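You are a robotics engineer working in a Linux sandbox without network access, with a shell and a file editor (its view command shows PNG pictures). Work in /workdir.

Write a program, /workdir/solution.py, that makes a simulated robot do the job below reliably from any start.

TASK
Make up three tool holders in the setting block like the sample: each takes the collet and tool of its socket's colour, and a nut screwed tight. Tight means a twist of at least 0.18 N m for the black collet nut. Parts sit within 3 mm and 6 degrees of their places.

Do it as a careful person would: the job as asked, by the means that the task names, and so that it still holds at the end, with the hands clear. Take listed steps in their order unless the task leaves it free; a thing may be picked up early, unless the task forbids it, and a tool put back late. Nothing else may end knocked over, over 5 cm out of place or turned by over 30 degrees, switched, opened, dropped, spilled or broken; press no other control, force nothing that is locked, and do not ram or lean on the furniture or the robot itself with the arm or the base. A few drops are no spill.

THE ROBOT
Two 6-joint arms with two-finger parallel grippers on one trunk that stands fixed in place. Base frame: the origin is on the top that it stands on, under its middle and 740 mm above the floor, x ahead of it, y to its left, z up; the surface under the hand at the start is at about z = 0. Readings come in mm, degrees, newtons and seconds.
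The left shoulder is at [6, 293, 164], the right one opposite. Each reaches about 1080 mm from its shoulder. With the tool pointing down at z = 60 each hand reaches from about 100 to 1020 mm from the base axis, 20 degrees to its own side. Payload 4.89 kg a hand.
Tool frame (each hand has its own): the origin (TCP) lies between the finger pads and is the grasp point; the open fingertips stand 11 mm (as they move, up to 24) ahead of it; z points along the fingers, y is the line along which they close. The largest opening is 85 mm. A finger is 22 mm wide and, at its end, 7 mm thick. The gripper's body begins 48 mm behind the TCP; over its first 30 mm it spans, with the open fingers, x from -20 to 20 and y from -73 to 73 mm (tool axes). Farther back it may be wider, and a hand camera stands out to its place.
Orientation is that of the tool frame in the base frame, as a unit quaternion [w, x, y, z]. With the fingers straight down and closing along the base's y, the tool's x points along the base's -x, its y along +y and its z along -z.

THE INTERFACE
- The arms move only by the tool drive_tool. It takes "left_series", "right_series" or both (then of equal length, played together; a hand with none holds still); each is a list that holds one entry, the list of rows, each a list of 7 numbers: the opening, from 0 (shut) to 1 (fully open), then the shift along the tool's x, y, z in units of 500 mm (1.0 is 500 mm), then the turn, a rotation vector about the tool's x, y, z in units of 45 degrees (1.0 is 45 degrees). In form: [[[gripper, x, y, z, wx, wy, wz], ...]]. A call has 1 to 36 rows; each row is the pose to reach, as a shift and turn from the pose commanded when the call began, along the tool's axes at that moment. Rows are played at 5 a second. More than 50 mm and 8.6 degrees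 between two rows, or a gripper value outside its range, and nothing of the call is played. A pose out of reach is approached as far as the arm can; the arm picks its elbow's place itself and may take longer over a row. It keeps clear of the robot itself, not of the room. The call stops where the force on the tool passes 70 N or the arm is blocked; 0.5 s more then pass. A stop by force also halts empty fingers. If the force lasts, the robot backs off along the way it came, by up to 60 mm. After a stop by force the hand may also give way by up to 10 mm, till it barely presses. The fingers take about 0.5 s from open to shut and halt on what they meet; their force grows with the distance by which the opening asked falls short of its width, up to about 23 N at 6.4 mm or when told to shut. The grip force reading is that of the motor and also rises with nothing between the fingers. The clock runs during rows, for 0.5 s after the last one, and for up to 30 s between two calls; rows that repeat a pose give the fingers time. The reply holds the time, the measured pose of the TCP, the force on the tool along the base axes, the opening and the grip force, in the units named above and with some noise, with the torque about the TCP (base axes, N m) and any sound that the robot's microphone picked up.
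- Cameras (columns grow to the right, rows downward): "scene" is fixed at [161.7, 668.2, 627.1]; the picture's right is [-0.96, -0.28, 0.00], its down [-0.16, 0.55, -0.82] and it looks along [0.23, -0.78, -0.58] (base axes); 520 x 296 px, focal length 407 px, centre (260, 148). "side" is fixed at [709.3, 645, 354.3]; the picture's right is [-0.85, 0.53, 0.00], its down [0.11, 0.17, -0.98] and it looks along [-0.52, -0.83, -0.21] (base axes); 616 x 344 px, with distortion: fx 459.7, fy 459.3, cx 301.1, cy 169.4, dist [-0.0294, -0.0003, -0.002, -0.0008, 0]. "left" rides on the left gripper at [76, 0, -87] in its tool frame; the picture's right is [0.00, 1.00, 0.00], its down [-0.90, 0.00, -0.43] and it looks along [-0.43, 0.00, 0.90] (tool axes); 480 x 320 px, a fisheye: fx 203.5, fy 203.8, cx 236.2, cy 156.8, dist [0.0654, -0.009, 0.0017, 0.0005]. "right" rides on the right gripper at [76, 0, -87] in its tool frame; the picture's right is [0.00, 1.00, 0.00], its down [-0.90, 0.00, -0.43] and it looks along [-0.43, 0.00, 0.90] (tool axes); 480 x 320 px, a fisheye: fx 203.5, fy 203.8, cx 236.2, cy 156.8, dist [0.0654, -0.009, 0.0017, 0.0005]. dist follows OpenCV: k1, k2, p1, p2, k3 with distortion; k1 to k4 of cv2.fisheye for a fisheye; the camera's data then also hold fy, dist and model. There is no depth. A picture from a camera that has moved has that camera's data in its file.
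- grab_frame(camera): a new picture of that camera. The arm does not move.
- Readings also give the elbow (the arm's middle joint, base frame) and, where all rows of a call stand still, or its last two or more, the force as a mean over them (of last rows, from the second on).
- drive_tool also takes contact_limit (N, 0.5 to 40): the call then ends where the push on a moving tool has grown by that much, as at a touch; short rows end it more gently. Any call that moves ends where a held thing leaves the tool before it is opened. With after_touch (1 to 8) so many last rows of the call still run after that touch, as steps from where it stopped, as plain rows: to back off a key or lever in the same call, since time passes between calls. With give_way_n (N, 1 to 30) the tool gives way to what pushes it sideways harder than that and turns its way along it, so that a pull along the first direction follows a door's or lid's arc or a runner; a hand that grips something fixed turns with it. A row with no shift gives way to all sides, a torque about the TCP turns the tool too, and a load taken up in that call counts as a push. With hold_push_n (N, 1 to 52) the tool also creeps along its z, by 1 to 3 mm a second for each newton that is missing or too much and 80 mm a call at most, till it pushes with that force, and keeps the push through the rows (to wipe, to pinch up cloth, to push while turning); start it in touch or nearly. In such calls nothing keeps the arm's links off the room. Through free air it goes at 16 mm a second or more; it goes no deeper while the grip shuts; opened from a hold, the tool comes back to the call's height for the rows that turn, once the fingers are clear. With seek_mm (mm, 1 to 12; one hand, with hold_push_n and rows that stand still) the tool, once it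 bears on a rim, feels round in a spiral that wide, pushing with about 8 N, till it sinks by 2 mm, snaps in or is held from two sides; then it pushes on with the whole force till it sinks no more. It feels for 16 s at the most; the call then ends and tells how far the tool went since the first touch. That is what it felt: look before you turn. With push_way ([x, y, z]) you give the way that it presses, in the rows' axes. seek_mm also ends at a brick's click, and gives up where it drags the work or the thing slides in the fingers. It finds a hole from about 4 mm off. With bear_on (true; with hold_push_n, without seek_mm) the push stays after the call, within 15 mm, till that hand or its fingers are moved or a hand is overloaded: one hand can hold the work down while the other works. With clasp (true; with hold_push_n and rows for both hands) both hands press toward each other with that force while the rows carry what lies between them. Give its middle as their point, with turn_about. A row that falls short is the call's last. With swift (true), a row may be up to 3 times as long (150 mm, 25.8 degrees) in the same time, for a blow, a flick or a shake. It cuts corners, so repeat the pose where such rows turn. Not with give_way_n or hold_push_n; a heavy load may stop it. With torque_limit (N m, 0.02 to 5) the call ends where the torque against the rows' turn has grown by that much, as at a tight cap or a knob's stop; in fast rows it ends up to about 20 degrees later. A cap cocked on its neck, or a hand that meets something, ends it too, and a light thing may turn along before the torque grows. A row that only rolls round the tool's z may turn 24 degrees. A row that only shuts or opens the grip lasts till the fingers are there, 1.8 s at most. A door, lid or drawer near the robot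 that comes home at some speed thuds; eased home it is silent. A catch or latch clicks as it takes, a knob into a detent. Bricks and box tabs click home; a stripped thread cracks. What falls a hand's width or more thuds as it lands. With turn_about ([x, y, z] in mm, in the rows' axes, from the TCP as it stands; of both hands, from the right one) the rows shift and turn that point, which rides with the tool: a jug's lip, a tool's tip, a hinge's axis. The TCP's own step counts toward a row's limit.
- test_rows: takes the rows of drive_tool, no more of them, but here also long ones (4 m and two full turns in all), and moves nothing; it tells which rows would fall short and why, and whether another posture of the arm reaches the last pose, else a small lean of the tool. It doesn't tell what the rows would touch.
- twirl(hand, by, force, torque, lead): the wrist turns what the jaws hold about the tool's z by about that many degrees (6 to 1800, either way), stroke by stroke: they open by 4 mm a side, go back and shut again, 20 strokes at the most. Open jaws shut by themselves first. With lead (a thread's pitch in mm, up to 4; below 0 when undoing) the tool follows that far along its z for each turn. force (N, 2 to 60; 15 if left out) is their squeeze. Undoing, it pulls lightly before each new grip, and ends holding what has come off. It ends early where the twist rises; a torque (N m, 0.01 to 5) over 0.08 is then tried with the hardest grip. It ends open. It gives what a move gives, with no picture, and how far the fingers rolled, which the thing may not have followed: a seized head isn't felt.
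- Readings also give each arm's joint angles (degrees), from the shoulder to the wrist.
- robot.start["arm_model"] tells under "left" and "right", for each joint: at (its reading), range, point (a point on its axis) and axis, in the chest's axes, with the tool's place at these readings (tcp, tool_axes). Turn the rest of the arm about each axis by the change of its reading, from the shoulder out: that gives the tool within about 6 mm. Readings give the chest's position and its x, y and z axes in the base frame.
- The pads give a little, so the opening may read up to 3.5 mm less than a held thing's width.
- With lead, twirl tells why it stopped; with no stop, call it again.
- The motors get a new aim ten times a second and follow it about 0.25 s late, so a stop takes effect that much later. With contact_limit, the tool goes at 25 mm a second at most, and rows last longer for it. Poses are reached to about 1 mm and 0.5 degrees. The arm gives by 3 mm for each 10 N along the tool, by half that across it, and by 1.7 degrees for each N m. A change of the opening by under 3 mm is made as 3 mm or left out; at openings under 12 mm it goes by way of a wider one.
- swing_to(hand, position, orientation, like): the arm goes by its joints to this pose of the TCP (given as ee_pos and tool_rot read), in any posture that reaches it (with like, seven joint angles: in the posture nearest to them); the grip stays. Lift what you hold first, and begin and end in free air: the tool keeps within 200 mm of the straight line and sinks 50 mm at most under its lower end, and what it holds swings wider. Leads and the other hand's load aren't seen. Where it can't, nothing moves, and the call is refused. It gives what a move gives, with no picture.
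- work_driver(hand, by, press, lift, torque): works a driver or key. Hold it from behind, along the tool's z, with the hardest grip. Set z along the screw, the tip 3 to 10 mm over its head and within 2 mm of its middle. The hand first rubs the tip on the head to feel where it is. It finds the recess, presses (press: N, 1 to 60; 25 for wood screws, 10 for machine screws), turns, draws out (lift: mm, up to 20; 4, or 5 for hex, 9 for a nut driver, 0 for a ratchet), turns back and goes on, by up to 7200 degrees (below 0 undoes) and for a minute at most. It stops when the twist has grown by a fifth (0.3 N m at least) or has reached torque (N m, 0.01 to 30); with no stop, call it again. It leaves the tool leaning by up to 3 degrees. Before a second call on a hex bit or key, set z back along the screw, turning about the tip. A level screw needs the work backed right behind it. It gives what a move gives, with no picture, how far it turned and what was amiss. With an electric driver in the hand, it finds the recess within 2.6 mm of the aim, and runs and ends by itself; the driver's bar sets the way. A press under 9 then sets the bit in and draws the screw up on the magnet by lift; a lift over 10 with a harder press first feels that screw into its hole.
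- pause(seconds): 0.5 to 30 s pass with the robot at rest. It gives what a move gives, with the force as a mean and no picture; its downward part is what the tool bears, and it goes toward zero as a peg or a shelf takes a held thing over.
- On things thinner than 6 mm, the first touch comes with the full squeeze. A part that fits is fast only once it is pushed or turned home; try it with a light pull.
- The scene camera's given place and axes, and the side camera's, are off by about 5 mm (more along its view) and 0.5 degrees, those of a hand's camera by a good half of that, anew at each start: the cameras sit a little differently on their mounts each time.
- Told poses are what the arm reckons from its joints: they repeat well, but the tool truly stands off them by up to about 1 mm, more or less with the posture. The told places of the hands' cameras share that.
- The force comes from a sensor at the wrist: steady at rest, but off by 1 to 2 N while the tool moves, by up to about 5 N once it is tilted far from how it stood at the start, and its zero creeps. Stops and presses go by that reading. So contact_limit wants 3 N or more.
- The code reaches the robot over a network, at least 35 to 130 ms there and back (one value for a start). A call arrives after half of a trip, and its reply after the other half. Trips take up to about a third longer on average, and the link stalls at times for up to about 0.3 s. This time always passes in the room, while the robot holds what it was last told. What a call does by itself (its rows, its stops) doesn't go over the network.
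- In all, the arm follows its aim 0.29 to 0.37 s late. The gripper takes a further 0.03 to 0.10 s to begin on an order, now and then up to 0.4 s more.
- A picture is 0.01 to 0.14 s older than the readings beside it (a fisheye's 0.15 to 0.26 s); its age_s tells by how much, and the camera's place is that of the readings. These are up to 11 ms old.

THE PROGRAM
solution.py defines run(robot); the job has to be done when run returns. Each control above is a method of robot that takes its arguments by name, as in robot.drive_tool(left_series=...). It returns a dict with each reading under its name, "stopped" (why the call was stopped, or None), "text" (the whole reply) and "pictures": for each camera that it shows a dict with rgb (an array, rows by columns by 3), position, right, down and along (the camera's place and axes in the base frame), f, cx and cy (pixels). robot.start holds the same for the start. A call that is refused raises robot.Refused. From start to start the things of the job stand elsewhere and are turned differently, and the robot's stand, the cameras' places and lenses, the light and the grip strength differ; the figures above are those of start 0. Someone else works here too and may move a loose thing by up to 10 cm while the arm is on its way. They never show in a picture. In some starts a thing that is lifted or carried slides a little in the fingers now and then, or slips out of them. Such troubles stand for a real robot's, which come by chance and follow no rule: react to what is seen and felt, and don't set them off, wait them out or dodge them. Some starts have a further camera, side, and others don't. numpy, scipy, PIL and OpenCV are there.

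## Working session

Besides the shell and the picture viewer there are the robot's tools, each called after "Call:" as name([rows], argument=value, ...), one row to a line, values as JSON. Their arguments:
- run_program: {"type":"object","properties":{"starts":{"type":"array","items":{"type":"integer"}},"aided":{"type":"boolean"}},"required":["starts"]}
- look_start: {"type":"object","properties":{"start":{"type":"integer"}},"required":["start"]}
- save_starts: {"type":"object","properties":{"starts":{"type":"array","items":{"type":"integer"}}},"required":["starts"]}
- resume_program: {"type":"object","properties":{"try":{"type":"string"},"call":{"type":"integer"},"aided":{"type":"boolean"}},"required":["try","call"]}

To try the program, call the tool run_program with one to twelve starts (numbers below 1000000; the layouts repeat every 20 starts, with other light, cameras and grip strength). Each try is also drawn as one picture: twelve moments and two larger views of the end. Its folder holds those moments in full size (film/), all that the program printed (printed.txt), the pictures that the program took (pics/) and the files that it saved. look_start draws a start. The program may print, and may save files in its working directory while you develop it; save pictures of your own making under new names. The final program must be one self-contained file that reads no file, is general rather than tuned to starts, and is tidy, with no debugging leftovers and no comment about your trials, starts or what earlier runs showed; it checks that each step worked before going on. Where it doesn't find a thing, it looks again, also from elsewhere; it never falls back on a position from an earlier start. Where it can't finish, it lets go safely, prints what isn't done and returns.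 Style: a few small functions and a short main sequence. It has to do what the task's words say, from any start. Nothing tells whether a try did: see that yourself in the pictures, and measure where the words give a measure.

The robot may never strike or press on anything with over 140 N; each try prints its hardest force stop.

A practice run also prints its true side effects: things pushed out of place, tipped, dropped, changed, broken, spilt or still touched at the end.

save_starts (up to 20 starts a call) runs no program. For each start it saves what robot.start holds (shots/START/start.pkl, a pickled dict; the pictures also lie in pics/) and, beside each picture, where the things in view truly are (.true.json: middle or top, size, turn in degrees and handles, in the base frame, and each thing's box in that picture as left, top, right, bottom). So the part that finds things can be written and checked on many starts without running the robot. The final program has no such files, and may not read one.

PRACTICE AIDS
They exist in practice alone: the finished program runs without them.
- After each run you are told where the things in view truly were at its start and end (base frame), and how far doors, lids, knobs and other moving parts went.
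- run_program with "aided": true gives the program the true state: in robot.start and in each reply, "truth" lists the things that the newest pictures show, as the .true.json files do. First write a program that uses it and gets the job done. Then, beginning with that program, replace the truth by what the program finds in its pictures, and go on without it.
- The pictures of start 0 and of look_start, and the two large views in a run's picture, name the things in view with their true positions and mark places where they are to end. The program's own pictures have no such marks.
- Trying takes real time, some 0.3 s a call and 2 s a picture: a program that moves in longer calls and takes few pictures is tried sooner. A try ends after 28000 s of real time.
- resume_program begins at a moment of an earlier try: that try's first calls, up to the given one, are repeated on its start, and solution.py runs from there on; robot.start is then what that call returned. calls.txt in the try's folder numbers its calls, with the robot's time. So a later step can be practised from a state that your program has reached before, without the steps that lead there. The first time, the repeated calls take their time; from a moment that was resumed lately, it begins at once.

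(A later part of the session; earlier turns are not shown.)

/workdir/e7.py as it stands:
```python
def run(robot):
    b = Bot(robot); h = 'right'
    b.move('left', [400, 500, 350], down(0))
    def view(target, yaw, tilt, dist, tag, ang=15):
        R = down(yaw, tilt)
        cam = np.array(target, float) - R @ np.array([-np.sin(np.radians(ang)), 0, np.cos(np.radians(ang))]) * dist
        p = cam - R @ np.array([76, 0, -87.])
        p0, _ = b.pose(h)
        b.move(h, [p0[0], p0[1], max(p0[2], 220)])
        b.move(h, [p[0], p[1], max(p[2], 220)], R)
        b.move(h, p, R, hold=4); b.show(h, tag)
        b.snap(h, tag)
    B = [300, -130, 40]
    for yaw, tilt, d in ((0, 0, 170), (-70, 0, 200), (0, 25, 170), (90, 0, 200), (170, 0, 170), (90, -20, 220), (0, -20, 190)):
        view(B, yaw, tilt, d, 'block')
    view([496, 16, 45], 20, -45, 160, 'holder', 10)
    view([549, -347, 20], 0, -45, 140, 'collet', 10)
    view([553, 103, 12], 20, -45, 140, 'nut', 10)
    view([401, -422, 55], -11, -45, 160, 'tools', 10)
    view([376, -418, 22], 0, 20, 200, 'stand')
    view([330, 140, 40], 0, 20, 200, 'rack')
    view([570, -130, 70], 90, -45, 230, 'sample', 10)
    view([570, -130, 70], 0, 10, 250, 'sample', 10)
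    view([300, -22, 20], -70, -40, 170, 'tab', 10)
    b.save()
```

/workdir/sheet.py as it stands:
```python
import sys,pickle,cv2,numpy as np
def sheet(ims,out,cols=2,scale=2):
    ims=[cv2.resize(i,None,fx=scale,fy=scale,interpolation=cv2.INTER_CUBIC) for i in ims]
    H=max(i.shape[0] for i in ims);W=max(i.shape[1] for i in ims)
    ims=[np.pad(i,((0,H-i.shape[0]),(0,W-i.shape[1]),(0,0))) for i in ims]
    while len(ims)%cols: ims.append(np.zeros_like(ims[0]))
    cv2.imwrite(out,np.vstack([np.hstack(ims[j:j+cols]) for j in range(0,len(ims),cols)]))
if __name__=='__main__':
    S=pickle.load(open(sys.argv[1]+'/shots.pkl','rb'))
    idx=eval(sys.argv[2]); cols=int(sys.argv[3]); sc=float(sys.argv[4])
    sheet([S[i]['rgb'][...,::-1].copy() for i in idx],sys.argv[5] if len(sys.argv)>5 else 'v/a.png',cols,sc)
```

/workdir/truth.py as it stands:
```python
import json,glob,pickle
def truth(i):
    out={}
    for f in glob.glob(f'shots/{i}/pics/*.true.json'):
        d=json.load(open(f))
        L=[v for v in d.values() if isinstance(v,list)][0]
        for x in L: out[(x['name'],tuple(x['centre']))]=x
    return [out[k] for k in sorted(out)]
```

View /workdir/v/a.png

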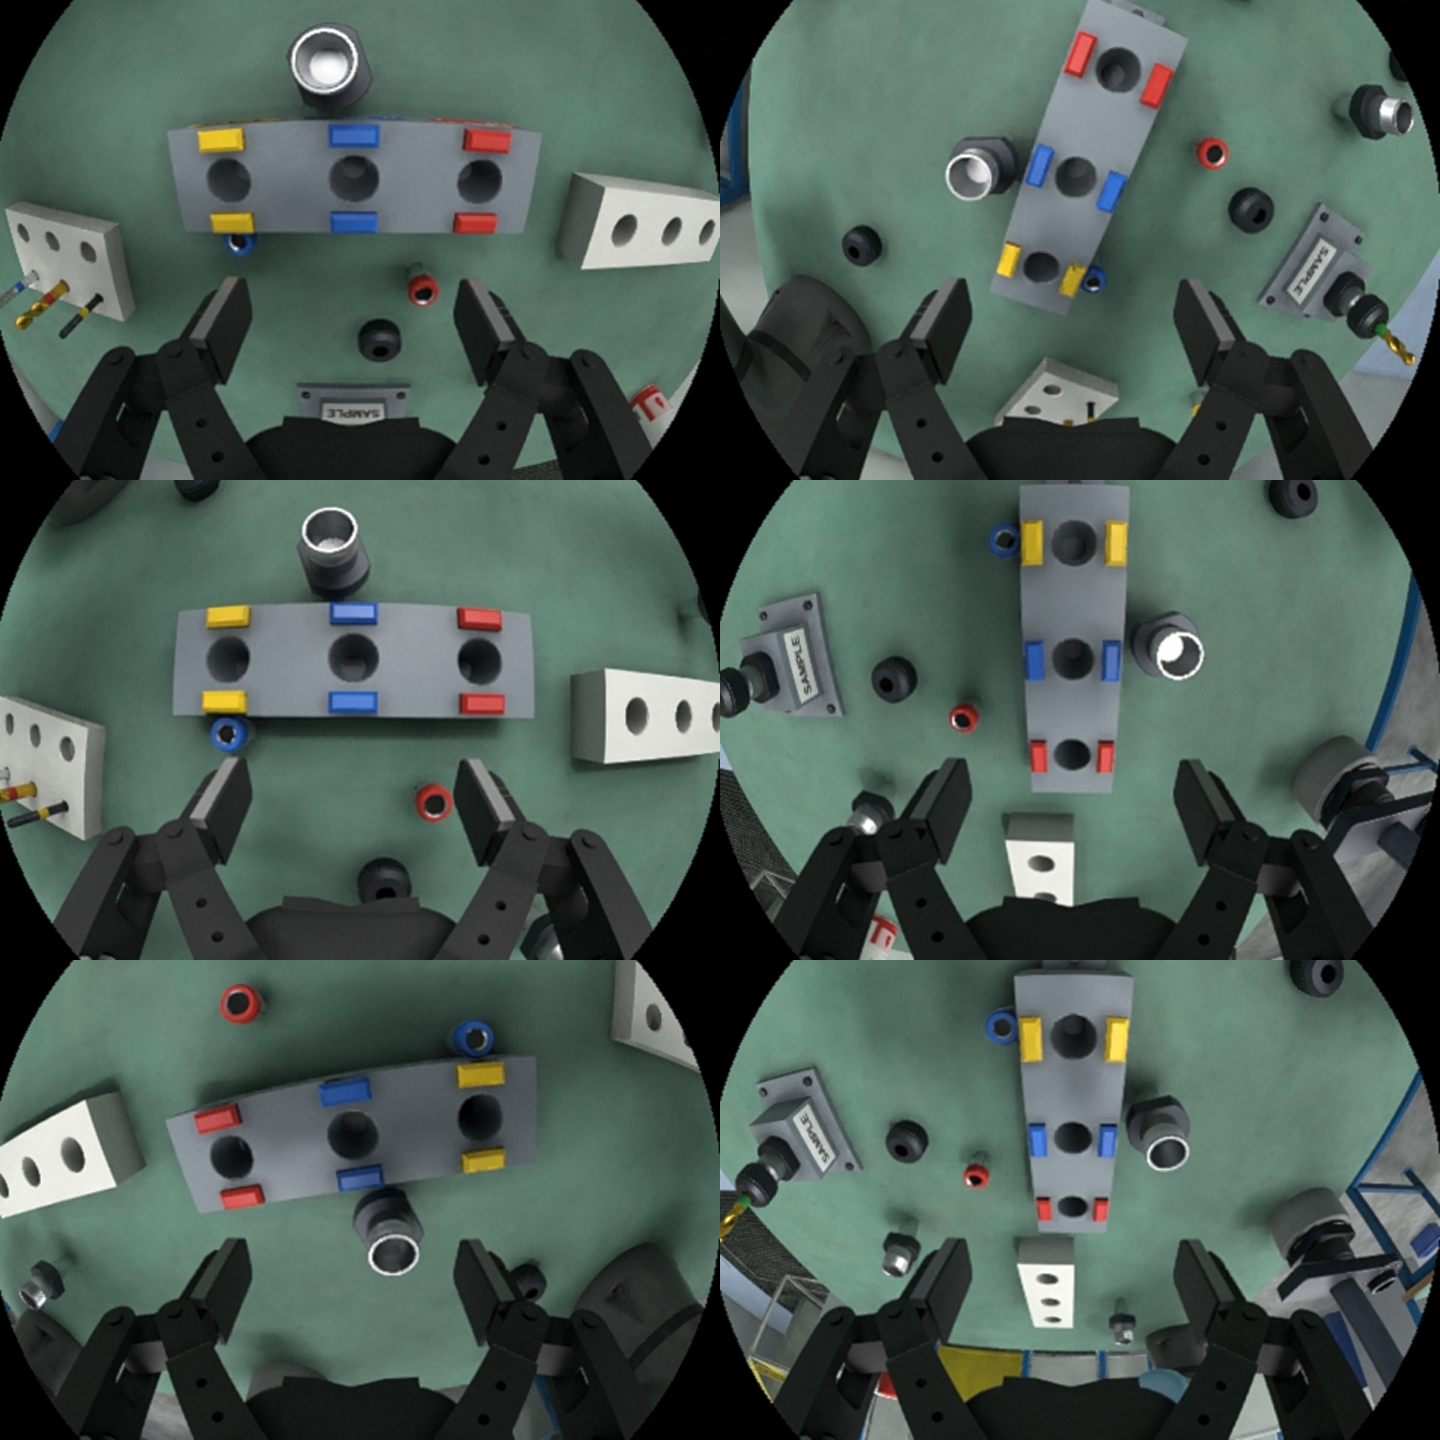

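```bash
cd /workdir && python3 -c "
from truth import truth
import pickle,numpy as np
sh={'black collet nut':'N','tool holder':'H','red collet':'cr','blue collet':'cb','yellow collet':'cy','red-banded drill':'Tr','blue-banded reamer':'Tb','yellow-banded tap':'Ty','finished sample chuck':'S','holder rack':'R','tool stand':'St'}
for i in range(20):
    T=truth(i)
    print(i,' '.join('%s(%d,%d%s%s)'%(sh[t['name']],t['centre'][0],t['centre'][1],',y%d'%t['yaw'] if sh[t['name']] in('R','St') else '', ' LIE' if t['tilt']>10 else '') for t in T if t['name'] in sh))
"
cat runs/010_start5/printed.txt | head -30; python3 -c "
import pickle
s=pickle.load(open('/workdir/shots/0/start.pkl','rb'))
print(s.keys()); print(s['arm_model']); print(s['text'])
"
```

```text
0 N(412,-465) N(429,-8) N(473,-315) cb(408,-137) Tb(240,-520) S(570,-180) R(372,133,y-106) cr(199,-239) Tr(254,-472) H(158,-120) H(212,118) H(424,32 LIE) cy(257,-336) Ty(269,-424)
1 N(151,296) N(312,-16) N(337,279) cb(129,-84) Tb(259,-276) S(470,70) R(230,340,y-90) cr(56,-284) Tr(272,-228) H(268,194) H(342,381) H(346,80) cy(440,-126) Ty(286,-180)
2 N(131,-306) N(408,142) N(437,-226) cb(458,-76) Tb(368,-462) S(570,-130) R(330,140,y-90) cr(524,-354) Tr(371,-412) H(154,144) H(244,-50) H(320,9) St(346,-410,y-93) cy(368,-256) Ty(374,-362)
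3 N(446,-31) N(486,-229) N(501,84) cb(398,-229) Tb(315,-474) S(570,-130) R(330,140,y-90) cr(254,-222) Tr(303,-425) H(410,-146) H(442,190) H(526,9) cy(392,-306) Ty(290,-377)
4 N(311,-210) N(381,-287) N(398,-170) cb(181,-198) Tb(304,-466) S(520,-180) cr(361,-426) Tr(303,-416) H(76,-118) H(326,207) H(354,55) St(278,-416,y-89) cy(225,-529) Ty(303,-366)
5 N(132,-265) N(451,-107) N(553,103) cb(343,-206) Tb(391,-471) S(570,-130) R(330,140,y-90) cr(384,-80) Tr(401,-422) H(219,214) H(241,-142) H(496,16) cy(549,-347) Ty(410,-373)
6 N(165,-96) N(436,-297) N(461,-191) cb(436,-70) Tb(365,-330) S(570,-30) R(330,240,y-90) cr(170,-299) Tr(365,-280) H(229,276) H(378,74) H(497,77) cy(232,-254) Ty(365,-230)
7 N(226,-179) N(393,-86) N(535,-466) cb(411,-375) Tb(343,-416) S(570,-130) R(330,140,y-90) cr(420,-211) Tr(327,-369) H(235,243) H(247,-24) H(414,91) cy(443,-418) Ty(311,-321)
8 N(240,-579) N(293,-436) N(485,15) cb(227,-186) Tb(447,-494) S(570,-180) R(330,90,y-90) cr(426,-323) Tr(433,-446) H(163,54) H(376,-261 LIE) H(548,-52) cy(423,-149) Ty(419,-398)
9 N(156,84) N(374,-132) N(558,106) cb(446,-92) Tb(369,-337) S(570,-30) R(330,240,y-90) cr(440,-139) Tr(377,-288) H(202,6) H(376,48) H(448,-23) cy(107,-290) Ty(385,-239)
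10 N(186,-213) N(232,-62) N(531,-23) cb(452,-278) Tb(284,-480) S(570,-130) R(330,140,y-90) cr(383,-335) Tr(297,-431) H(163,-66) H(169,299) H(528,171) cy(440,-89) Ty(310,-383)
11 N(374,-169) N(442,-91) N(449,-159) cb(400,-348) Tb(348,-517) S(570,-180) R(330,90,y-90) cr(210,-380) Tr(338,-468) H(139,108) H(238,-169) H(441,-9) cy(220,-109) Ty(328,-419)
12 N(183,-193) N(201,-72) N(444,117) cb(413,-398) Tb(282,-431) S(570,-130) R(330,140,y-90) cr(418,-468) Tr(257,-387) H(257,69) H(434,21) H(460,-143) cy(509,-295) Ty(232,-344)
13 N(162,120) N(223,-40) N(355,-287) cb(319,-11) Tb(300,-483) S(570,-130) R(330,140,y-90) cr(443,-351) Tr(313,-435) H(188,-130) H(240,62) H(452,0) cy(432,-124) Ty(326,-386)
14 N(160,-85) N(339,-197) N(346,-2) cb(167,-162) Tb(338,-411) S(520,-130) cr(405,-214) Tr(334,-362) H(177,255) H(405,197) H(512,76) St(309,-364,y-85) cy(383,-140) Ty(329,-312)
15 N(372,-293) N(470,-302) N(531,273) cb(349,-221) Tb(237,-341) S(570,-30) R(330,240,y-90) cr(360,-121) Tr(261,-297) H(398,141) H(449,-77) H(550,128) cy(528,-187) Ty(285,-253)
16 N(289,-52) N(297,-162) cb(21,-313) Tb(295,-347) S(470,-80) cr(241,-434) Tr(268,-305) H(149,-22) H(345,226) H(396,71) cy(407,-76 LIE) Ty(241,-263)
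17 N(319,-253) N(377,10) N(436,-78) cb(162,-311) Tb(370,-425) S(570,-80) cr(546,-319) Tr(367,-375) H(203,-49) H(214,207) H(414,180) cy(443,-191) Ty(365,-325)
18 N(176,28) N(404,-42) N(531,184) cb(434,-230) Tb(434,-399) S(570,-80) R(330,190,y-90) cr(91,-266) Tr(435,-349) H(177,-54) H(251,151) H(448,319) cy(297,-284) Ty(435,-299)
19 N(422,-49) N(500,-7) N(556,-268) cb(392,-465) Tb(271,-451) S(570,-130) R(330,140,y-90) cr(412,-309) Tr(264,-401) H(222,-172) H(250,56) H(404,190) cy(416,-155) Ty(257,-352)
block t 7.3 p [ 331.6 -130.3  117.7] z [ 0.002 -0.   ] yaw -0.2 F [0.1, 0.2, 0.1] M [-0.02, 0.0, 0.01] w 85.1 gf 0.0 
block t 12.9 p [ 308.1 -153.5  146.3] z [-0.     0.003] yaw -69.8 F [0.0, -0.1, 0.1] M [0.02, 0.0, 0.02] w 85.1 gf 0.1 
block t 18.7 p [ 361.5 -129.6   96.6] z [-0.422 -0.   ] yaw 0.1 F [-1.9, -0.1, 0.3] M [0.01, -0.29, -0.04] w 85.1 gf 0.0 
block t 24.9 p [ 299.9 -106.4  145.8] z [ 0.    -0.003] yaw 90.2 F [-0.2, 0.4, 0.0] M [-0.05, -0.03, 0.01] w 85.1 gf 0.1 
block t 30.7 p [ 268.1 -124.7  117.3] z [ 0. -0.] yaw 170.1 F [0.1, -0.4, 0.4] M [0.07, 0.0, 0.0] w 85.1 gf 0.0 
block t 36.6 p [ 299.8 -154.7  165. ] z [0.001 0.341] yaw 90.2 F [-0.8, -0.2, -0.3] M [0.06, -0.1, -0.05] w 85.1 gf 0.0 
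block t 42.6 p [ 292.5 -129.8  139.3] z [ 0.341 -0.   ] yaw -0.1 F [1.5, 0.0, -0.3] M [0.01, 0.21, 0.06] w 85.1 gf 0.0 
holder t 47.6 p [481.2  10.5 129.2] z [0.664 0.236] yaw 19.7 F [1.3, -0.2, -0.4] M [0.06, 0.14, 0.18] w 85.1 gf 0.1 
collet t 53.4 p [ 549.5 -346.6   91.9] z [0.706 0.003] yaw 0.1 F [1.5, -0.2, -0.1] M [0.05, 0.18, 0.14] w 85.1 gf 0.0 
nut t 60.5 p [555.3 102.2  84.7] z [0.664 0.239] yaw 19.7 F [1.2, 0.0, -0.1] M [0.04, 0.16, 0.15] w 85.1 gf 0.0 
SHORT [ 4.6 12.  -1.2]
   > 
SHORT [ 4.5 11.2 77.8]
   > 
tools t 67.2 p [ 390.  -407.8  216.8] z [ 0.697 -0.123] yaw -10.1 F [2.4, 0.4, 0.6] M [-0.02, 0.34, 0.03] w 85.1 gf 0.0 
stand t 72.6 p [ 434.3 -418.5  113.6] z [-0.339 -0.006] yaw 0.1 F [-0.5, -0.5, -0.1] M [0.07, -0.1, -0.05] w 85.1 gf 0.1 
rack t 79.1 p [390.8 139.7 131.8] z [-0.341  0.003] yaw -0.4 F [-1.3, -0.9, -0.4] M [0.12, -0.17, -0.07] w 85.1 gf 0.1 
sample t 85.6 p [ 570.9 -203.7  193.9] z [0.002 0.709] yaw 89.8 F [-0.9, -0.1, -1.8] M [0.22, -0.08, -0.1] w 85.1 gf 0.0 
sample t 91.5 p [ 630.6 -130.2  220.6] z [-0.173  0.002] yaw 0.1 F [-0.2, -1.1, 0.5] M [0.15, -0.06, -0.05] w 85.1 gf 0.0 
tab t 97.3 p [294.6  -6.5 111.7] z [ 0.217 -0.608] yaw -70.0 F [1.5, 0.0, 1.7] M [0.13, 0.22, -0.03] w 85.1 gf 0.0 
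dict_keys(['stopped', 'text', 'clock', 'left_ee_pos', 'left_tool_rot', 'left_wrist_force', 'left_moment', 'left_grip_width', 'left_grip_force', 'left_joint angles', 'left_elbow', 'right_ee_pos', 'right_tool_rot', 'right_wrist_force', 'right_moment', 'right_grip_width', 'right_grip_force', 'right_joint angles', 'right_elbow', 'chest position', 'chest axes', 'pictures', 'arm_model'])
{'left': {'at': [23.2, 14.71, 0.0, 78.99, 93.68, 89.99, 23.21], 'range': [[-170.0, 170.0], [-95.0, 112.0], [0.0, 0.0], [2.0, 164.0], [-66.0, 273.0], [-170.0, 170.0], [-175.0, 175.0]], 'point': [[60.0, 420.0, 0.0], [5.6, 293.2, 0.0], [5.6, 293.2, 0.0], [156.4, 371.1, 411.1], [516.0, 216.9, 385.8], [465.9, 100.2, 385.8], [557.8, 60.8, 285.8]], 'axis': [[0.0, 0.0, -1.0], [0.394, 0.9191, 0.0], [0.0, 0.0, 0.0], [0.394, 0.9191, 0.0], [-0.394, -0.9191, 0.0], [0.9191, -0.394, -0.0003], [0.0004, 0.0, 1.0]], 'slides': [False, False, False, False, False, False, False], 'tcp': [557.7, 60.8, 143.7], 'tool_axes': [[-1.0, -0.0002, 0.0004], [-0.0002, 1.0, 0.0], [-0.0004, 0.0, -1.0]]}, 'right': {'at': [-28.09, -16.99, 0.0, 102.34, 85.34, 89.98, -28.04], 'range': [[-170.0, 170.0], [-95.0, 112.0], [0.0, 0.0], [2.0, 164.0], [-66.0, 273.0], [-170.0, 170.0], [-175.0, 175.0]], 'point': [[60.0, -420.0, 0.0], [125.0, -298.3, 0.0], [125.0, -298.3, 0.0], [-46.3, -355.4, 406.5], [298.4, -539.3, 438.3], [358.2, -427.3, 438.3], [446.4, -474.3, 338.2]], 'axis': [[0.0, 0.0, 1.0], [0.4709, 0.8822, 0.0], [0.0, 0.0, 0.0], [0.4709, 0.8822, 0.0], [-0.4709, -0.8822, 0.0], [-0.8822, 0.4709, 0.0002], [0.0, 0.0003, -1.0]], 'slides': [False, False, False, False, False, False, False], 'tcp': [446.4, -474.3, 196.2], 'tool_axes': [[-1.0, 0.0009, 0.0], [0.0009, 1.0, 0.0003], [0.0, 0.0003, -1.0]]}}
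clock: 0.0
left_ee_pos: [557.9, 60.6, 307.7]
left_tool_rot: [0.0, 0.0, 1.0, 0.0]
left_wrist_force: [0.0, 0.0, 0.0]
left_moment: [0.0, 0.0, 0.0]
left_grip_width: 85.2
left_grip_force: 0.0
left_joint angles: [23.2, 14.7, 0.0, 79.0, 93.7, 90.0, 23.2]
left_elbow: [155.8, 371.1, 574.9]
right_ee_pos: [446.4, -474.6, 360.3]
right_tool_rot: [0.0, 0.001, 1.0, 0.0]
right_wrist_force: [0.0, 0.0, 0.0]
right_moment: [0.0, 0.0, 0.0]
right_grip_width: 85.2
right_grip_force: 0.1
right_joint angles: [-28.1, -17.0, 0.0, 102.3, 85.3, 90.0, -28.0]
right_elbow: [-46.0, -354.9, 569.9]
chest position: [0.0, -0.0, 164.0]
chest axes: [[1.0, -0.0002, 0.0], [0.0002, 1.0, 0.0], [0.0, 0.0, 1.0]]
```

```bash
cd /workdir && cat runs/005_start5/calls.txt | sed -n '78,100p' | cut -c1-260; cat e4.py | head -40; grep -n "right" runs/009_start16/printed.txt | cut -c1-420 | head -12
```

```text
78 93.7 s drive_tool
79 93.7 s grab_frame
def run(robot):
    b = Bot(robot); h = 'right'
    # tracking test: open loop from a commanded pose
    p, R = b.pose(h)
    cp, cR = p.copy(), R.copy()
    def go(p, R, step=45., hold=0, tag=''):
        nonlocal cp, cR
        p = np.array(p, float)
        d = cR.T @ (p - cp); w = Rot.from_matrix(cR.T @ R).as_rotvec(degrees=True)
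        n = int(max(1, np.ceil(np.linalg.norm(d) / step), np.ceil(np.linalg.norm(w) / 8)))
        ts = [(i + 1) / n for i in range(n)] + [1] * hold
        b.call('drive_tool', right_series=[[[0.6, *map(float, d * t / 500), *map(float, w * t / 45)] for t in ts]])
        cp, cR = p, R
        q, Q = b.pose(h)
        print(tag, 'err', (q - p).round(2), Rot.from_matrix(Q @ R.T).as_rotvec(degrees=True).round(2), b.last['right_wrist_force'], b.last['right_joint angles'], 'dt %.1f' % b.dt)
    T = [300, -58, 170]
    for d in ([100, 0, 0], [-100, 0, 0], [0, 100, 0], [0, -100, 0], [0, 0, 50], [0, 0, -20]):
        go(np.add(T, d), down(0), tag='away'); go(T, down(0), tag='back %s' % d); go(T, down(0), hold=2, tag='  hold'); go(T, down(0), hold=4, tag='  hold')
    for y in (60, -60):
        go(T, down(y), tag='yaw'); go(T, down(0), tag='back');  go(T, down(0), hold=4, tag='  hold')
    for i in range(6): go(np.add(T, [0.3 * (i + 1), 0, 0]), down(0), hold=1, tag='small')
    for i in range(6): go(np.add(T, [0, 0, -5 * (i + 1)]), down(0), step=2, hold=1, tag='down')
1:right [[300, -300, 250]] 0.25 {'stopped': None, 'text': 'every row is in reach', 'every row is in reach': ''}
2:right [[225, -529, 250], [225, -529, 46]] 0.41 {'stopped': None, 'text': "right hand would fall short: row 2 (row 2: the arm would meet the robot's body; short by 130.0 mm and 0.0 degrees; no clear posture reaches the last pose from here; it does with the tool turned by [-15.0, 0.0, 0.0] degrees about the base axes)", 'right hand would fall short': "row 2 (row 2: the arm would meet the robot's body; short by 130.0 
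3:right [[225, -529, 250], [225, -529, 46]] 0.36 {'stopped': None, 'text': "right hand would fall short: row 2 (row 2: the arm would meet the robot's body; short by 26.0 mm and 0.0 degrees; no clear posture reaches the last pose from here; it does with the tool turned by [0.0, 15.0, 0.0] degrees about the base axes)", 'right hand would fall short': "row 2 (row 2: the arm would meet the robot's body; short by 26.0 mm 
4:right [[225, -529, 250], [225, -529, 46]] 0.36 {'stopped': None, 'text': "right hand would fall short: row 2 (row 2: the arm would meet the robot's body; short by 97.0 mm and 0.0 degrees; no clear posture reaches the last pose from here; it does with the tool turned by [0.0, 15.0, 0.0] degrees about the base axes)", 'right hand would fall short': "row 2 (row 2: the arm would meet the robot's body; short by 97.0 mm 
5:right [[150, -300, 250], [150, -300, 46]] 0.42 {'stopped': None, 'text': "right hand would fall short: row 1, 2 (row 1: the arm would meet the robot's body; short by 13.0 mm and 2.0 degrees; no clear posture reaches the last pose from here; it does with the tool turned by [-30.0, 0.0, 0.0] degrees about the base axes)", 'right hand would fall short': "row 1, 2 (row 1: the arm would meet the robot's body; short by 1
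6:right [[150, 0, 250], [40, 0, 250]] 0.31 {'stopped': None, 'text': "right hand would fall short: row 2 (row 2: the arm would meet the robot's body; short by 9.0 mm and 0.0 degrees; no clear posture reaches the last pose from here; it does with the tool turned by [-11.0, 11.0, 0.0] degrees about the base axes)", 'right hand would fall short': "row 2 (row 2: the arm would meet the robot's body; short by 9.0 mm and 0.
7:right [[500, 0, 250], [500, 0, 250], [500, 0, 250]] 0.34 {'stopped': None, 'text': 'every row is in reach', 'every row is in reach': ''}
8:right [[500, 0, 250], [500, 600, 250]] 0.36 {'stopped': None, 'text': 'right hand would fall short: row 2 (row 2: joint 3 at its end (1 is at the shoulder); short by 282.0 mm and 0.0 degrees; no clear posture reaches the last pose from here)', 'right hand would fall short': 'row 2 (row 2: joint 3 at its end (1 is at the shoulder); short by 282.0 mm and 0.0 degrees; no clear posture reaches the last pose from here)'
```

```bash
cd /workdir && python3 -c "
import pickle
S=pickle.load(open('runs/010_start5/shots.pkl','rb'))
print([(i,s['tag']) for i,s in enumerate(S)])
print({k:v for k,v in S[0].items() if k not in ('rgb','truth')})
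" && python3 sheet.py runs/010_start5 '[7,8,9,11,13,15]' 2 1.5 v/a.png
```

```text
[(0, 'block'), (1, 'block'), (2, 'block'), (3, 'block'), (4, 'block'), (5, 'block'), (6, 'block'), (7, 'holder'), (8, 'collet'), (9, 'nut'), (10, 'tools'), (11, 'stand'), (12, 'rack'), (13, 'sample'), (14, 'sample'), (15, 'tab')]
{'position': array([ 255.7, -129.5,  203.7]), 'right': array([0.0027, 1.    , 0.0011]), 'down': array([ 0.9022, -0.0029,  0.4314]), 'along': array([ 4.314e-01, -2.000e-04, -9.022e-01]), 'f': 203.5, 'cx': 236.2, 'cy': 156.8, 'fy': 203.8, 'dist': array([ 0.0654, -0.009 ,  0.0017,  0.0005]), 'model': 'fisheye', 'age_s': 0.183, 'tag': 'block', 'cam': 'right', 'pose': (array([ 331.6, -130.3,  117.7]), array([[-9.99990e-01,  3.99998e-03,  1.99999e-03],
       [ 3.99998e-03,  9.99992e-01, -3.99998e-06],
       [-1.99999e-03,  3.99998e-06, -9.99998e-01]])), 'width': 85.1}
```

View /workdir/v/a.png

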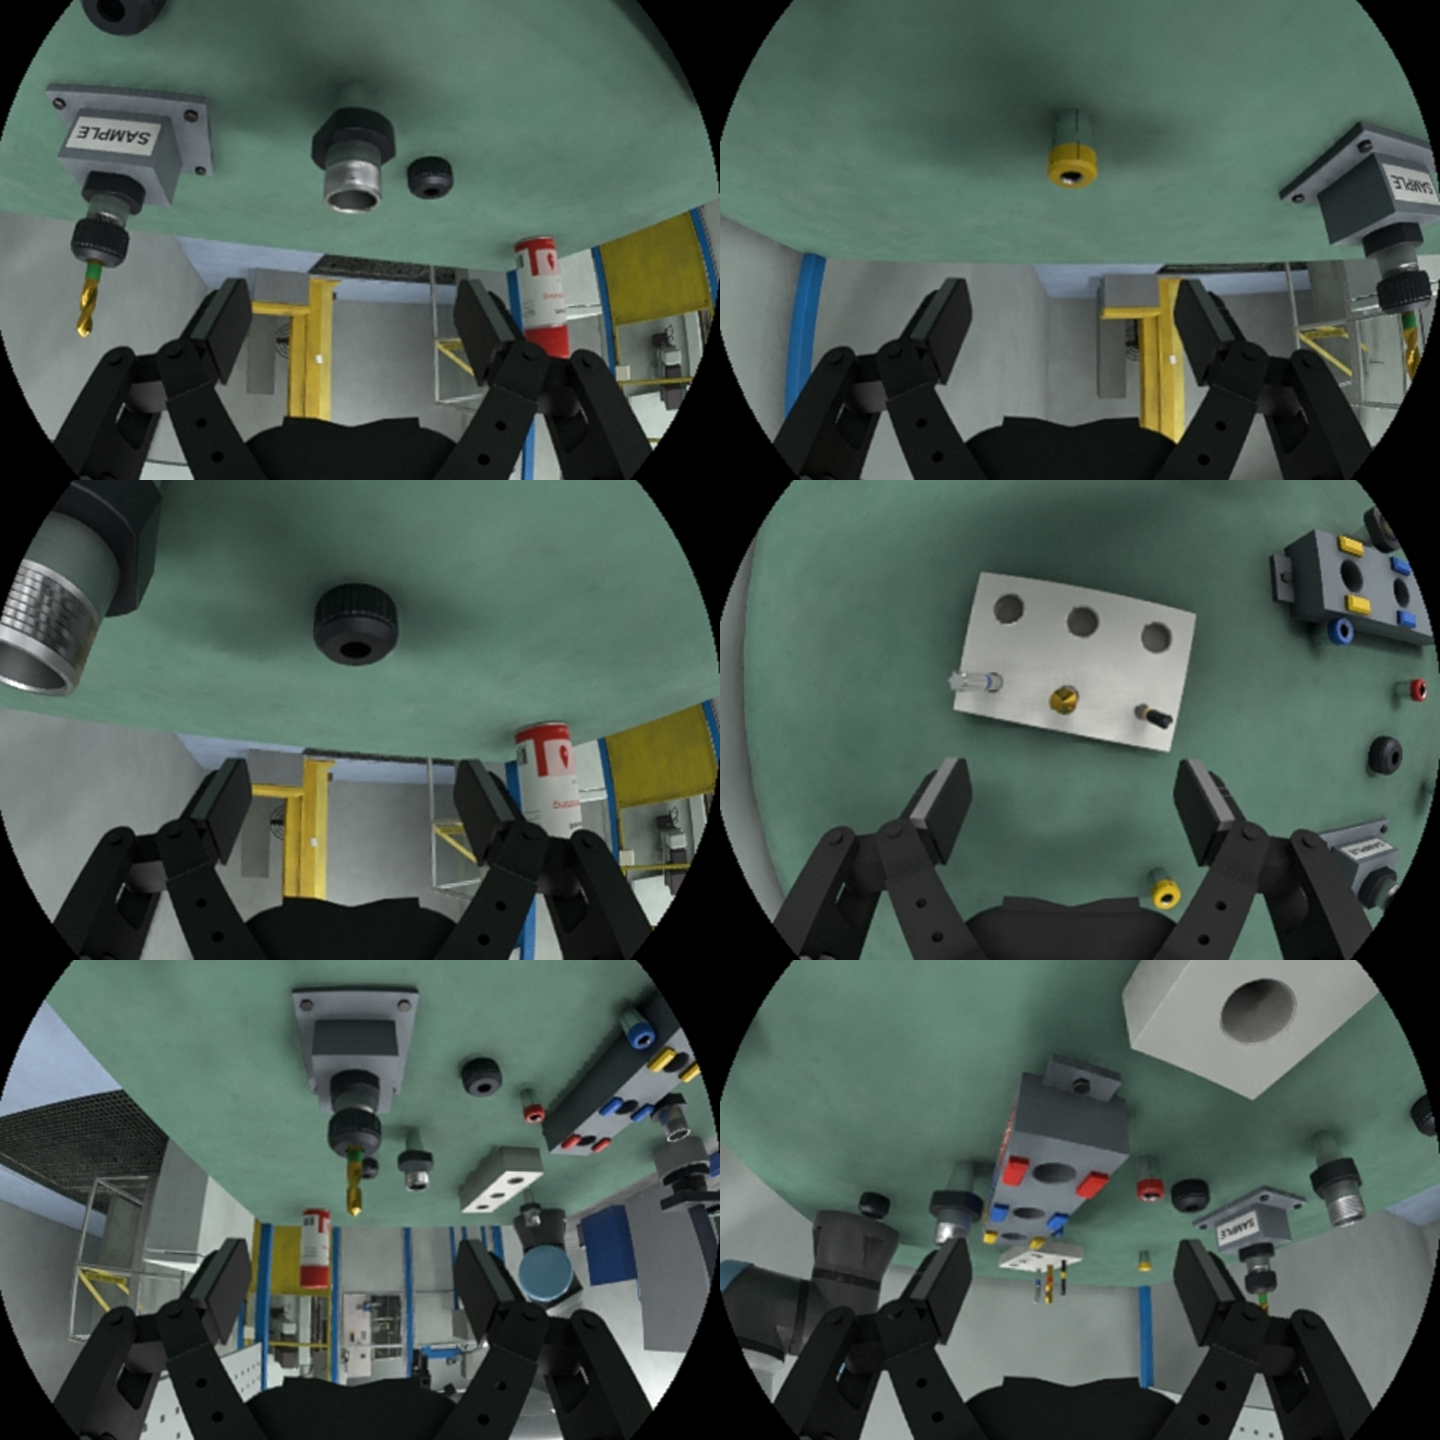

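```bash
mkdir -p /workdir/src && cd /workdir/src && cat > a_shapes.py <<'EOF'
"""Makes up three tool holders in the setting block: holder, collet, tool, nut, tightened.

The right arm does the work and sees through its hand camera; the left arm is parked.
Lengths are in mm, angles in degrees. A hand pose is (x, y, z, yaw, tilt), where the
tilt is about the line along which the fingers close.
"""
import itertools
from collections import namedtuple
from dataclasses import dataclass, field, replace

import cv2
import numpy as np
from scipy.optimize import least_squares
from scipy.spatial.transform import Rotation

UP = np.array([0.0, 0.0, 1.0])
COLOURS = ('yellow', 'blue', 'red')


class Trouble(Exception):
    """A step did not go as planned."""


# ---------------------------------------------------------------- shapes

Piece = namedtuple('Piece', 'paint centre half radii')


def rod(paint, z0, z1, r0, r1=None, flats=np.inf, at=(0, 0)):
    r1 = r1 or r0
    r = max(r0, r1)
    return Piece(paint, np.array([*at, (z0 + z1) / 2]), np.array([r, min(r, flats), (z1 - z0) / 2]), (r0, r1))


def box(paint, z0, z1, half_x, half_y, at=(0, 0)):
    r = np.hypot(half_x, half_y)
    return Piece(paint, np.array([*at, (z0 + z1) / 2]), np.array([half_x, half_y, (z1 - z0) / 2]), (r, r))


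def tool_shape(paint, radius, length):
    return [rod('steel', 0, 35, radius), rod('own', 35, 44, radius), rod(paint, 44, length, radius)]


SOCKET_PITCH, BLOCK_TOP = 72, 41
SHAPES = {
    'holder': [rod('steel', 0, 33, 7.5, 12.7), rod('dark', 33, 48, 22, flats=18), rod('steel', 48, 74, 14)],
    'collet': [rod('steel', 0, 23, 8, 11), rod('own', 23, 33, 11)],
    'nut': [rod('dark', 0, 17, 19), rod('dark', 17, 23, 19, 14)],
    'tap': tool_shape('dark', 4, 76),
    'reamer': tool_shape('steel', 5, 82),
    'drill': tool_shape('gold', 6, 88),
    'block': [box('grey', 0, BLOCK_TOP, 108, 32), box('grey', 0, 12, 127, 20), box('grey', 0, 47, 86, 31)],
    'rack': [box('white', 0, 40, 100, 32)],
    'stand': [box('white', 0, 22, 75, 48)],
    'sample': [box('grey', 0, 10, 50, 50), box('grey', 0, 46, 32, 32), rod('dark', 46, 105, 22), rod('gold', 105, 150, 7)],
    'can': [rod('white', 0, 130, 33), rod('red', 130, 178, 33)],
}
TOOLS = {'yellow': 'tap', 'blue': 'reamer', 'red': 'drill'}


def turn(axis, degrees):
    c, s = np.cos(np.radians(degrees)), np.sin(np.radians(degrees))
    return np.array({'y': [[c, 0, s], [0, 1, 0], [-s, 0, c]], 'z': [[c, -s, 0], [s, c, 0], [0, 0, 1]]}[axis])


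def heading(vector):
    return np.degrees(np.arctan2(vector[1], vector[0]))


def wrapped(degrees, period=360):
    return (degrees + period / 2) % period - period / 2


@dataclass(eq=False)
class Thing:
    """A rigid thing: the middle of its lower face, and its axes as columns."""
    kind: str
    foot: np.ndarray
    axes: np.ndarray = field(default_factory=lambda: np.eye(3))
    colour: str = None

    def at(self, *local):
        return self.foot + self.axes @ local

    def carried(self, origin, axes):
        return replace(self, foot=origin + axes @ self.foot, axes=axes @ self.axes)

    def seen_from(self, origin, axes):
        return replace(self, foot=axes.T @ (self.foot - origin), axes=axes.T @ self.axes)

    @property
    def length(self):
        return max(p.centre[2] + p.half[2] for p in SHAPES[self.kind])

    @property
    def middle(self):
        return self.at(0, 0, self.length / 2)

    @property
    def lean(self):
        return np.degrees(np.arccos(np.clip(self.axes[2, 2], -1, 1)))

    def balls(self):
        return np.array([(*self.at(0, 0, p.centre[2] + t * p.half[2]), p.half[0] * 0.9)
                         for p in SHAPES[self.kind] for t in (-0.6, 0, 0.6)])

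    def gap(self, balls):
        local = (balls[:, :3] - self.foot) @ self.axes
        gaps = []
        for piece in SHAPES[self.kind]:
            d = np.abs(local - piece.centre)
            out = np.maximum(d - piece.half, 0)
            across = np.maximum(np.hypot(out[:, 0], out[:, 1]), np.hypot(d[:, 0], d[:, 1]) - max(piece.radii))
            gaps.append((np.hypot(across, out[:, 2]) - balls[:, 3]).min())
        return min(gaps)


# ---------------------------------------------------------------- the robot's body

SHOULDERS = {'right': np.array([60.0, -420, 164]), 'left': np.array([60.0, 420, 164])}
UPPER_ARM, FOREARM, WRIST_OFFSET, HAND_LENGTH = 425, 392, 134, 242


def chain(a, b, radius, count):
    return np.c_[np.linspace(a, b, count), np.full(count, radius)]


MAST = np.vstack([chain((0, 0, 0), (0, 0, 30), 55, 2), chain((-85, 0, 100), (65, 0, 100), 30, 5),
                  chain((10, 0, 110), (-230, 0, 900), 32, 20)])


def frame(pose):
    return np.array(pose[:3], float), turn('z', pose[3]) @ np.diag([-1.0, 1, -1]) @ turn('y', pose[4])


def backed(pose, distance):
    origin, axes = frame(pose)
    return np.r_[origin - distance * axes[:, 2], pose[3:]]


def raised(pose, height):
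    return pose + np.array([0, 0, height, 0, 0])


def fingertip(width):
    return 24.5 - 13.5 * (width / 85) ** 2.6


def hand_balls(width):
    """Balls that fill the hand, in the tool frame."""
    tip, balls = fingertip(width), []
    for side in (-1, 1):
        y = side * (width / 2 + 4)
        balls += [chain((x, y, tip - 3.5), (x, y, tip - 36), 4.2, 6) for x in (-7.5, 0, 7.5)]
        balls += [chain((x, y + side * 7, tip - 48), (x, side * (46 + 0.18 * width), -66), 12, 4) for x in (-8, 8)]
    return np.vstack(balls + [chain((0, -45, -70), (0, 45, -70), 22, 5), chain((0, 0, -105), (0, 0, -225), 41, 5),
                              [(76, 0, -90, 22), (50, 0, -112, 12), (-45, 0, -100, 24)]])


def placed(balls, pose):
    origin, axes = frame(pose)
    return np.c_[origin + balls[:, :3] @ axes.T, balls[:, 3]]


def wrist_polar(hand, pose):
    """Radius and bearing of the wrist about the arm's base, and the bearing of the arm's plane."""
    offset = backed(pose, HAND_LENGTH)[:3] - SHOULDERS[hand]
    radius, side = np.hypot(*offset[:2]), 1 if hand == 'right' else -1
    return radius, heading(offset), heading(offset) - side * np.degrees(np.arcsin(min(1, WRIST_OFFSET / radius)))


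def arm_balls(hand, pose):
    """Balls that fill the arm's inner and outer links, or None where the pose is out of reach."""
    radius, _, plane = wrist_polar(hand, pose)
    shoulder, wrist, side = SHOULDERS[hand], backed(pose, HAND_LENGTH)[:3], 1 if hand == 'right' else -1
    out, inward = (turn('z', plane) * [1, side, 1]).T[:2]
    link = np.cross(inward, frame(pose)[1][:, 2]) * -side
    link /= np.linalg.norm(link)
    end = wrist - 100 * link - 127 * inward
    ahead, above = (end - shoulder) @ out, (end - shoulder)[2]
    span = np.hypot(ahead, above)
    if radius < 200 or not 170 < span < 795 or abs(wrapped(pose[3] - plane)) > 160:
        return None
    rise = np.arctan2(above, ahead) + np.arccos((UPPER_ARM ** 2 + span ** 2 - FOREARM ** 2) / (2 * UPPER_ARM * span))
    elbow = shoulder + UPPER_ARM * (np.cos(rise) * out + np.sin(rise) * UP)
    inner = [chain(shoulder - 160 * UP, shoulder + 20 * UP, 70, 4), chain(shoulder + 60 * inward, shoulder + 150 * inward, 62, 3),
             chain(shoulder + 138 * inward, elbow + 138 * inward, 50, 8), chain(elbow + 30 * inward, elbow + 150 * inward, 58, 3)]
    outer = [chain(elbow + 7 * inward, end, 40, 9), chain(end - 15 * inward, end + 120 * inward, 42, 4),
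             chain(wrist - 110 * link, wrist, 42, 4)]
    return np.vstack(inner), np.vstack(outer)


def ball_gap(a, b):
    return (np.linalg.norm(a[:, None, :3] - b[:, :3], axis=2) - a[:, None, 3] - b[:, 3]).min()


def sweep(hand, start, goal):
    """Poses from start to goal round the arm's base, so that the wrist never winds past its stop."""
    def polar(pose):
        radius, bearing, plane = wrist_polar(hand, pose)
        return np.array([radius, bearing, pose[2], plane - bearing + wrapped(pose[3] - plane), pose[4]])

    poses = []
    for radius, bearing, z, yaw, tilt in np.linspace(polar(start), polar(goal), 10):
        wrist = SHOULDERS[hand] + radius * turn('z', bearing)[:, 0]
        x, y = backed(np.r_[wrist, bearing + yaw, tilt], -HAND_LENGTH)[:2]
        poses.append(np.array([x, y, z, bearing + yaw, tilt]))
    return poses
EOF
cd /workdir && cat > t_arm.py <<'EOF'
import sys,pickle; sys.path.insert(0,'src')
from a_shapes import *
for i in range(0,20,3):
    s=pickle.load(open(f'shots/{i}/start.pkl','rb'))
    for h in('left','right'):
        w,x,y,z=s[h+'_tool_rot']; R=Rotation.from_quat([x,y,z,w]).as_matrix()
        pose=np.r_[s[h+'_ee_pos'],heading(R[:,1])-90,np.degrees(np.arctan2(-R[2,0],-R[2,2]))]
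        b=arm_balls(h,pose)
        print(i,h,pose.round(),None if b is None else b[0][14,:3].round(),s[h+'_elbow'],round(wrist_polar(h,pose)[2],1),s[h+'_joint angles'][0],s[h+'_joint angles'][6])
EOF
python3 t_arm.py
```

```text
0 left [558.  61. 308.   0.  -0.] [105. 251. 575.] [155.8, 371.1, 574.9] -23.2 23.2 23.2
0 right [ 446. -475.  360.   -0.   -0.] [  16. -240.  570.] [-46.0, -354.9, 569.9] -28.1 -28.1 -28.0
3 left [561. 263. 284.   0.   0.] [ 75. 281. 588.] [79.9, 411.9, 589.0] -2.6 2.5 2.6
3 right [ 494. -266.  285.    0.   -0.] [   7. -284.  586.] [12.0, -414.9, 586.1] 2.6 2.6 2.6
6 left [476. 297. 356.   0.  -0.] [-15. 280. 582.] [-18.9, 410.9, 582.1] 1.5 -1.5 -1.5
6 right [ 543. -140.  312.   -0.    0.] [  71. -273.  586.] [107.1, -399.1, 585.8] 16.1 16.1 16.2
9 left [517. 218. 347.   0.  -0.] [ 29. 285. 589.] [48.0, 414.8, 589.0] -8.3 8.2 8.2
9 right [ 634. -226.  300.    0.    0.] [ 146. -272.  577.] [158.8, -403.0, 577.0] 5.9 5.9 5.9
12 left [586. 191. 330.   0.   0.] [102. 273. 584.] [124.1, 402.1, 584.1] -10.0 10.0 10.1
12 right [ 635. -303.  290.    0.   -0.] [ 147. -285.  581.] [142.9, -415.0, 581.2] -1.7 -1.7 -1.7
15 left [499. 401. 346.   0.  -0.] [ 25. 267. 583.] [-9.0, 394.1, 583.1] 15.2 -15.2 -15.2
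15 right [ 544. -136.  342.    0.   -0.] [  72. -273.  586.] [109.0, -398.0, 586.0] 16.6 16.6 16.6
18 left [532. 486. 296.   0.  -0.] [ 89. 282. 588.] [35.0, 401.0, 588.0] 24.3 -24.3 -24.3
18 right [559. -36. 309.   0.  -0.] [ 113. -242.  570.] [169.1, -361.0, 571.0] 25.3 25.3 25.3
```

```bash
cd /workdir && cat > t_arm.py <<'EOF'
import sys,pickle; sys.path.insert(0,'src')
import a_shapes
from a_shapes import *
import re
src=open('src/a_shapes.py').read().replace('radius < 200 or not 170 < span < 795 or abs(wrapped(pose[3] - plane)) > 160','False')
exec(src)
for pose in [(225,-529,176,0,0),(225,-529,250,0,0),(225,-529,72,90,0),(225,-529,143,-90,0),(158,-290,250,90,0),(49,0,250,90,0),(390,-407.8,216.8,-10,-45)]:
    pose=np.array(pose,float)
    inner,outer=arm_balls('right',pose); hb=placed(hand_balls(85),pose)
    print(pose,'hand-inner %.0f'%ball_gap(hb,inner),'outer-inner %.0f'%ball_gap(outer[9:],inner[:15]),'mast %.0f %.0f'%(ball_gap(hb,MAST),ball_gap(np.vstack([inner,outer]),MAST)),'hand-fore %.0f'%ball_gap(hb,outer[:8]),wrist_polar('right',pose))
EOF
python3 t_arm.py; grep -n "tools" e7.py
```

```text
[ 225. -529.  176.    0.    0.] hand-inner 30 outer-inner 127 mast 470 24 hand-fore 115 (np.float64(197.75237040298657), np.float64(-33.44899273747472), np.float64(-76.10655426512008))
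[ 225. -529.  250.    0.    0.] hand-inner 60 outer-inner 192 mast 490 31 hand-fore 114 (np.float64(197.75237040298657), np.float64(-33.44899273747472), np.float64(-76.10655426512008))
[ 225. -529.   72.   90.    0.] hand-inner 16 outer-inner 26 mast 461 44 hand-fore 116 (np.float64(197.75237040298657), np.float64(-33.44899273747472), np.float64(-76.10655426512008))
[ 225. -529.  143.  -90.    0.] hand-inner 16 outer-inner 94 mast 446 25 hand-fore 116 (np.float64(197.75237040298657), np.float64(-33.44899273747472), np.float64(-76.10655426512008))
[ 158. -290.  250.   90.    0.] hand-inner 25 outer-inner 191 mast 268 185 hand-fore 113 (np.float64(162.80049139974977), np.float64(52.9893267663969), np.float64(-2.406331730452493))
[ 49.   0. 250.  90.   0.] hand-inner 283 outer-inner 256 mast -6 69 hand-fore 116 (np.float64(420.14402292547254), np.float64(91.50026078172738), np.float64(72.90153379869437))
[ 390.  -407.8  216.8  -10.   -45. ] hand-inner 76 outer-inner 28 mast 406 2 hand-fore 113 (np.float64(166.83099520461587), np.float64(14.550911531770932), np.float64(-38.88663929895479))
19:    view([401, -422, 55], -11, -45, 160, 'tools', 10)
```

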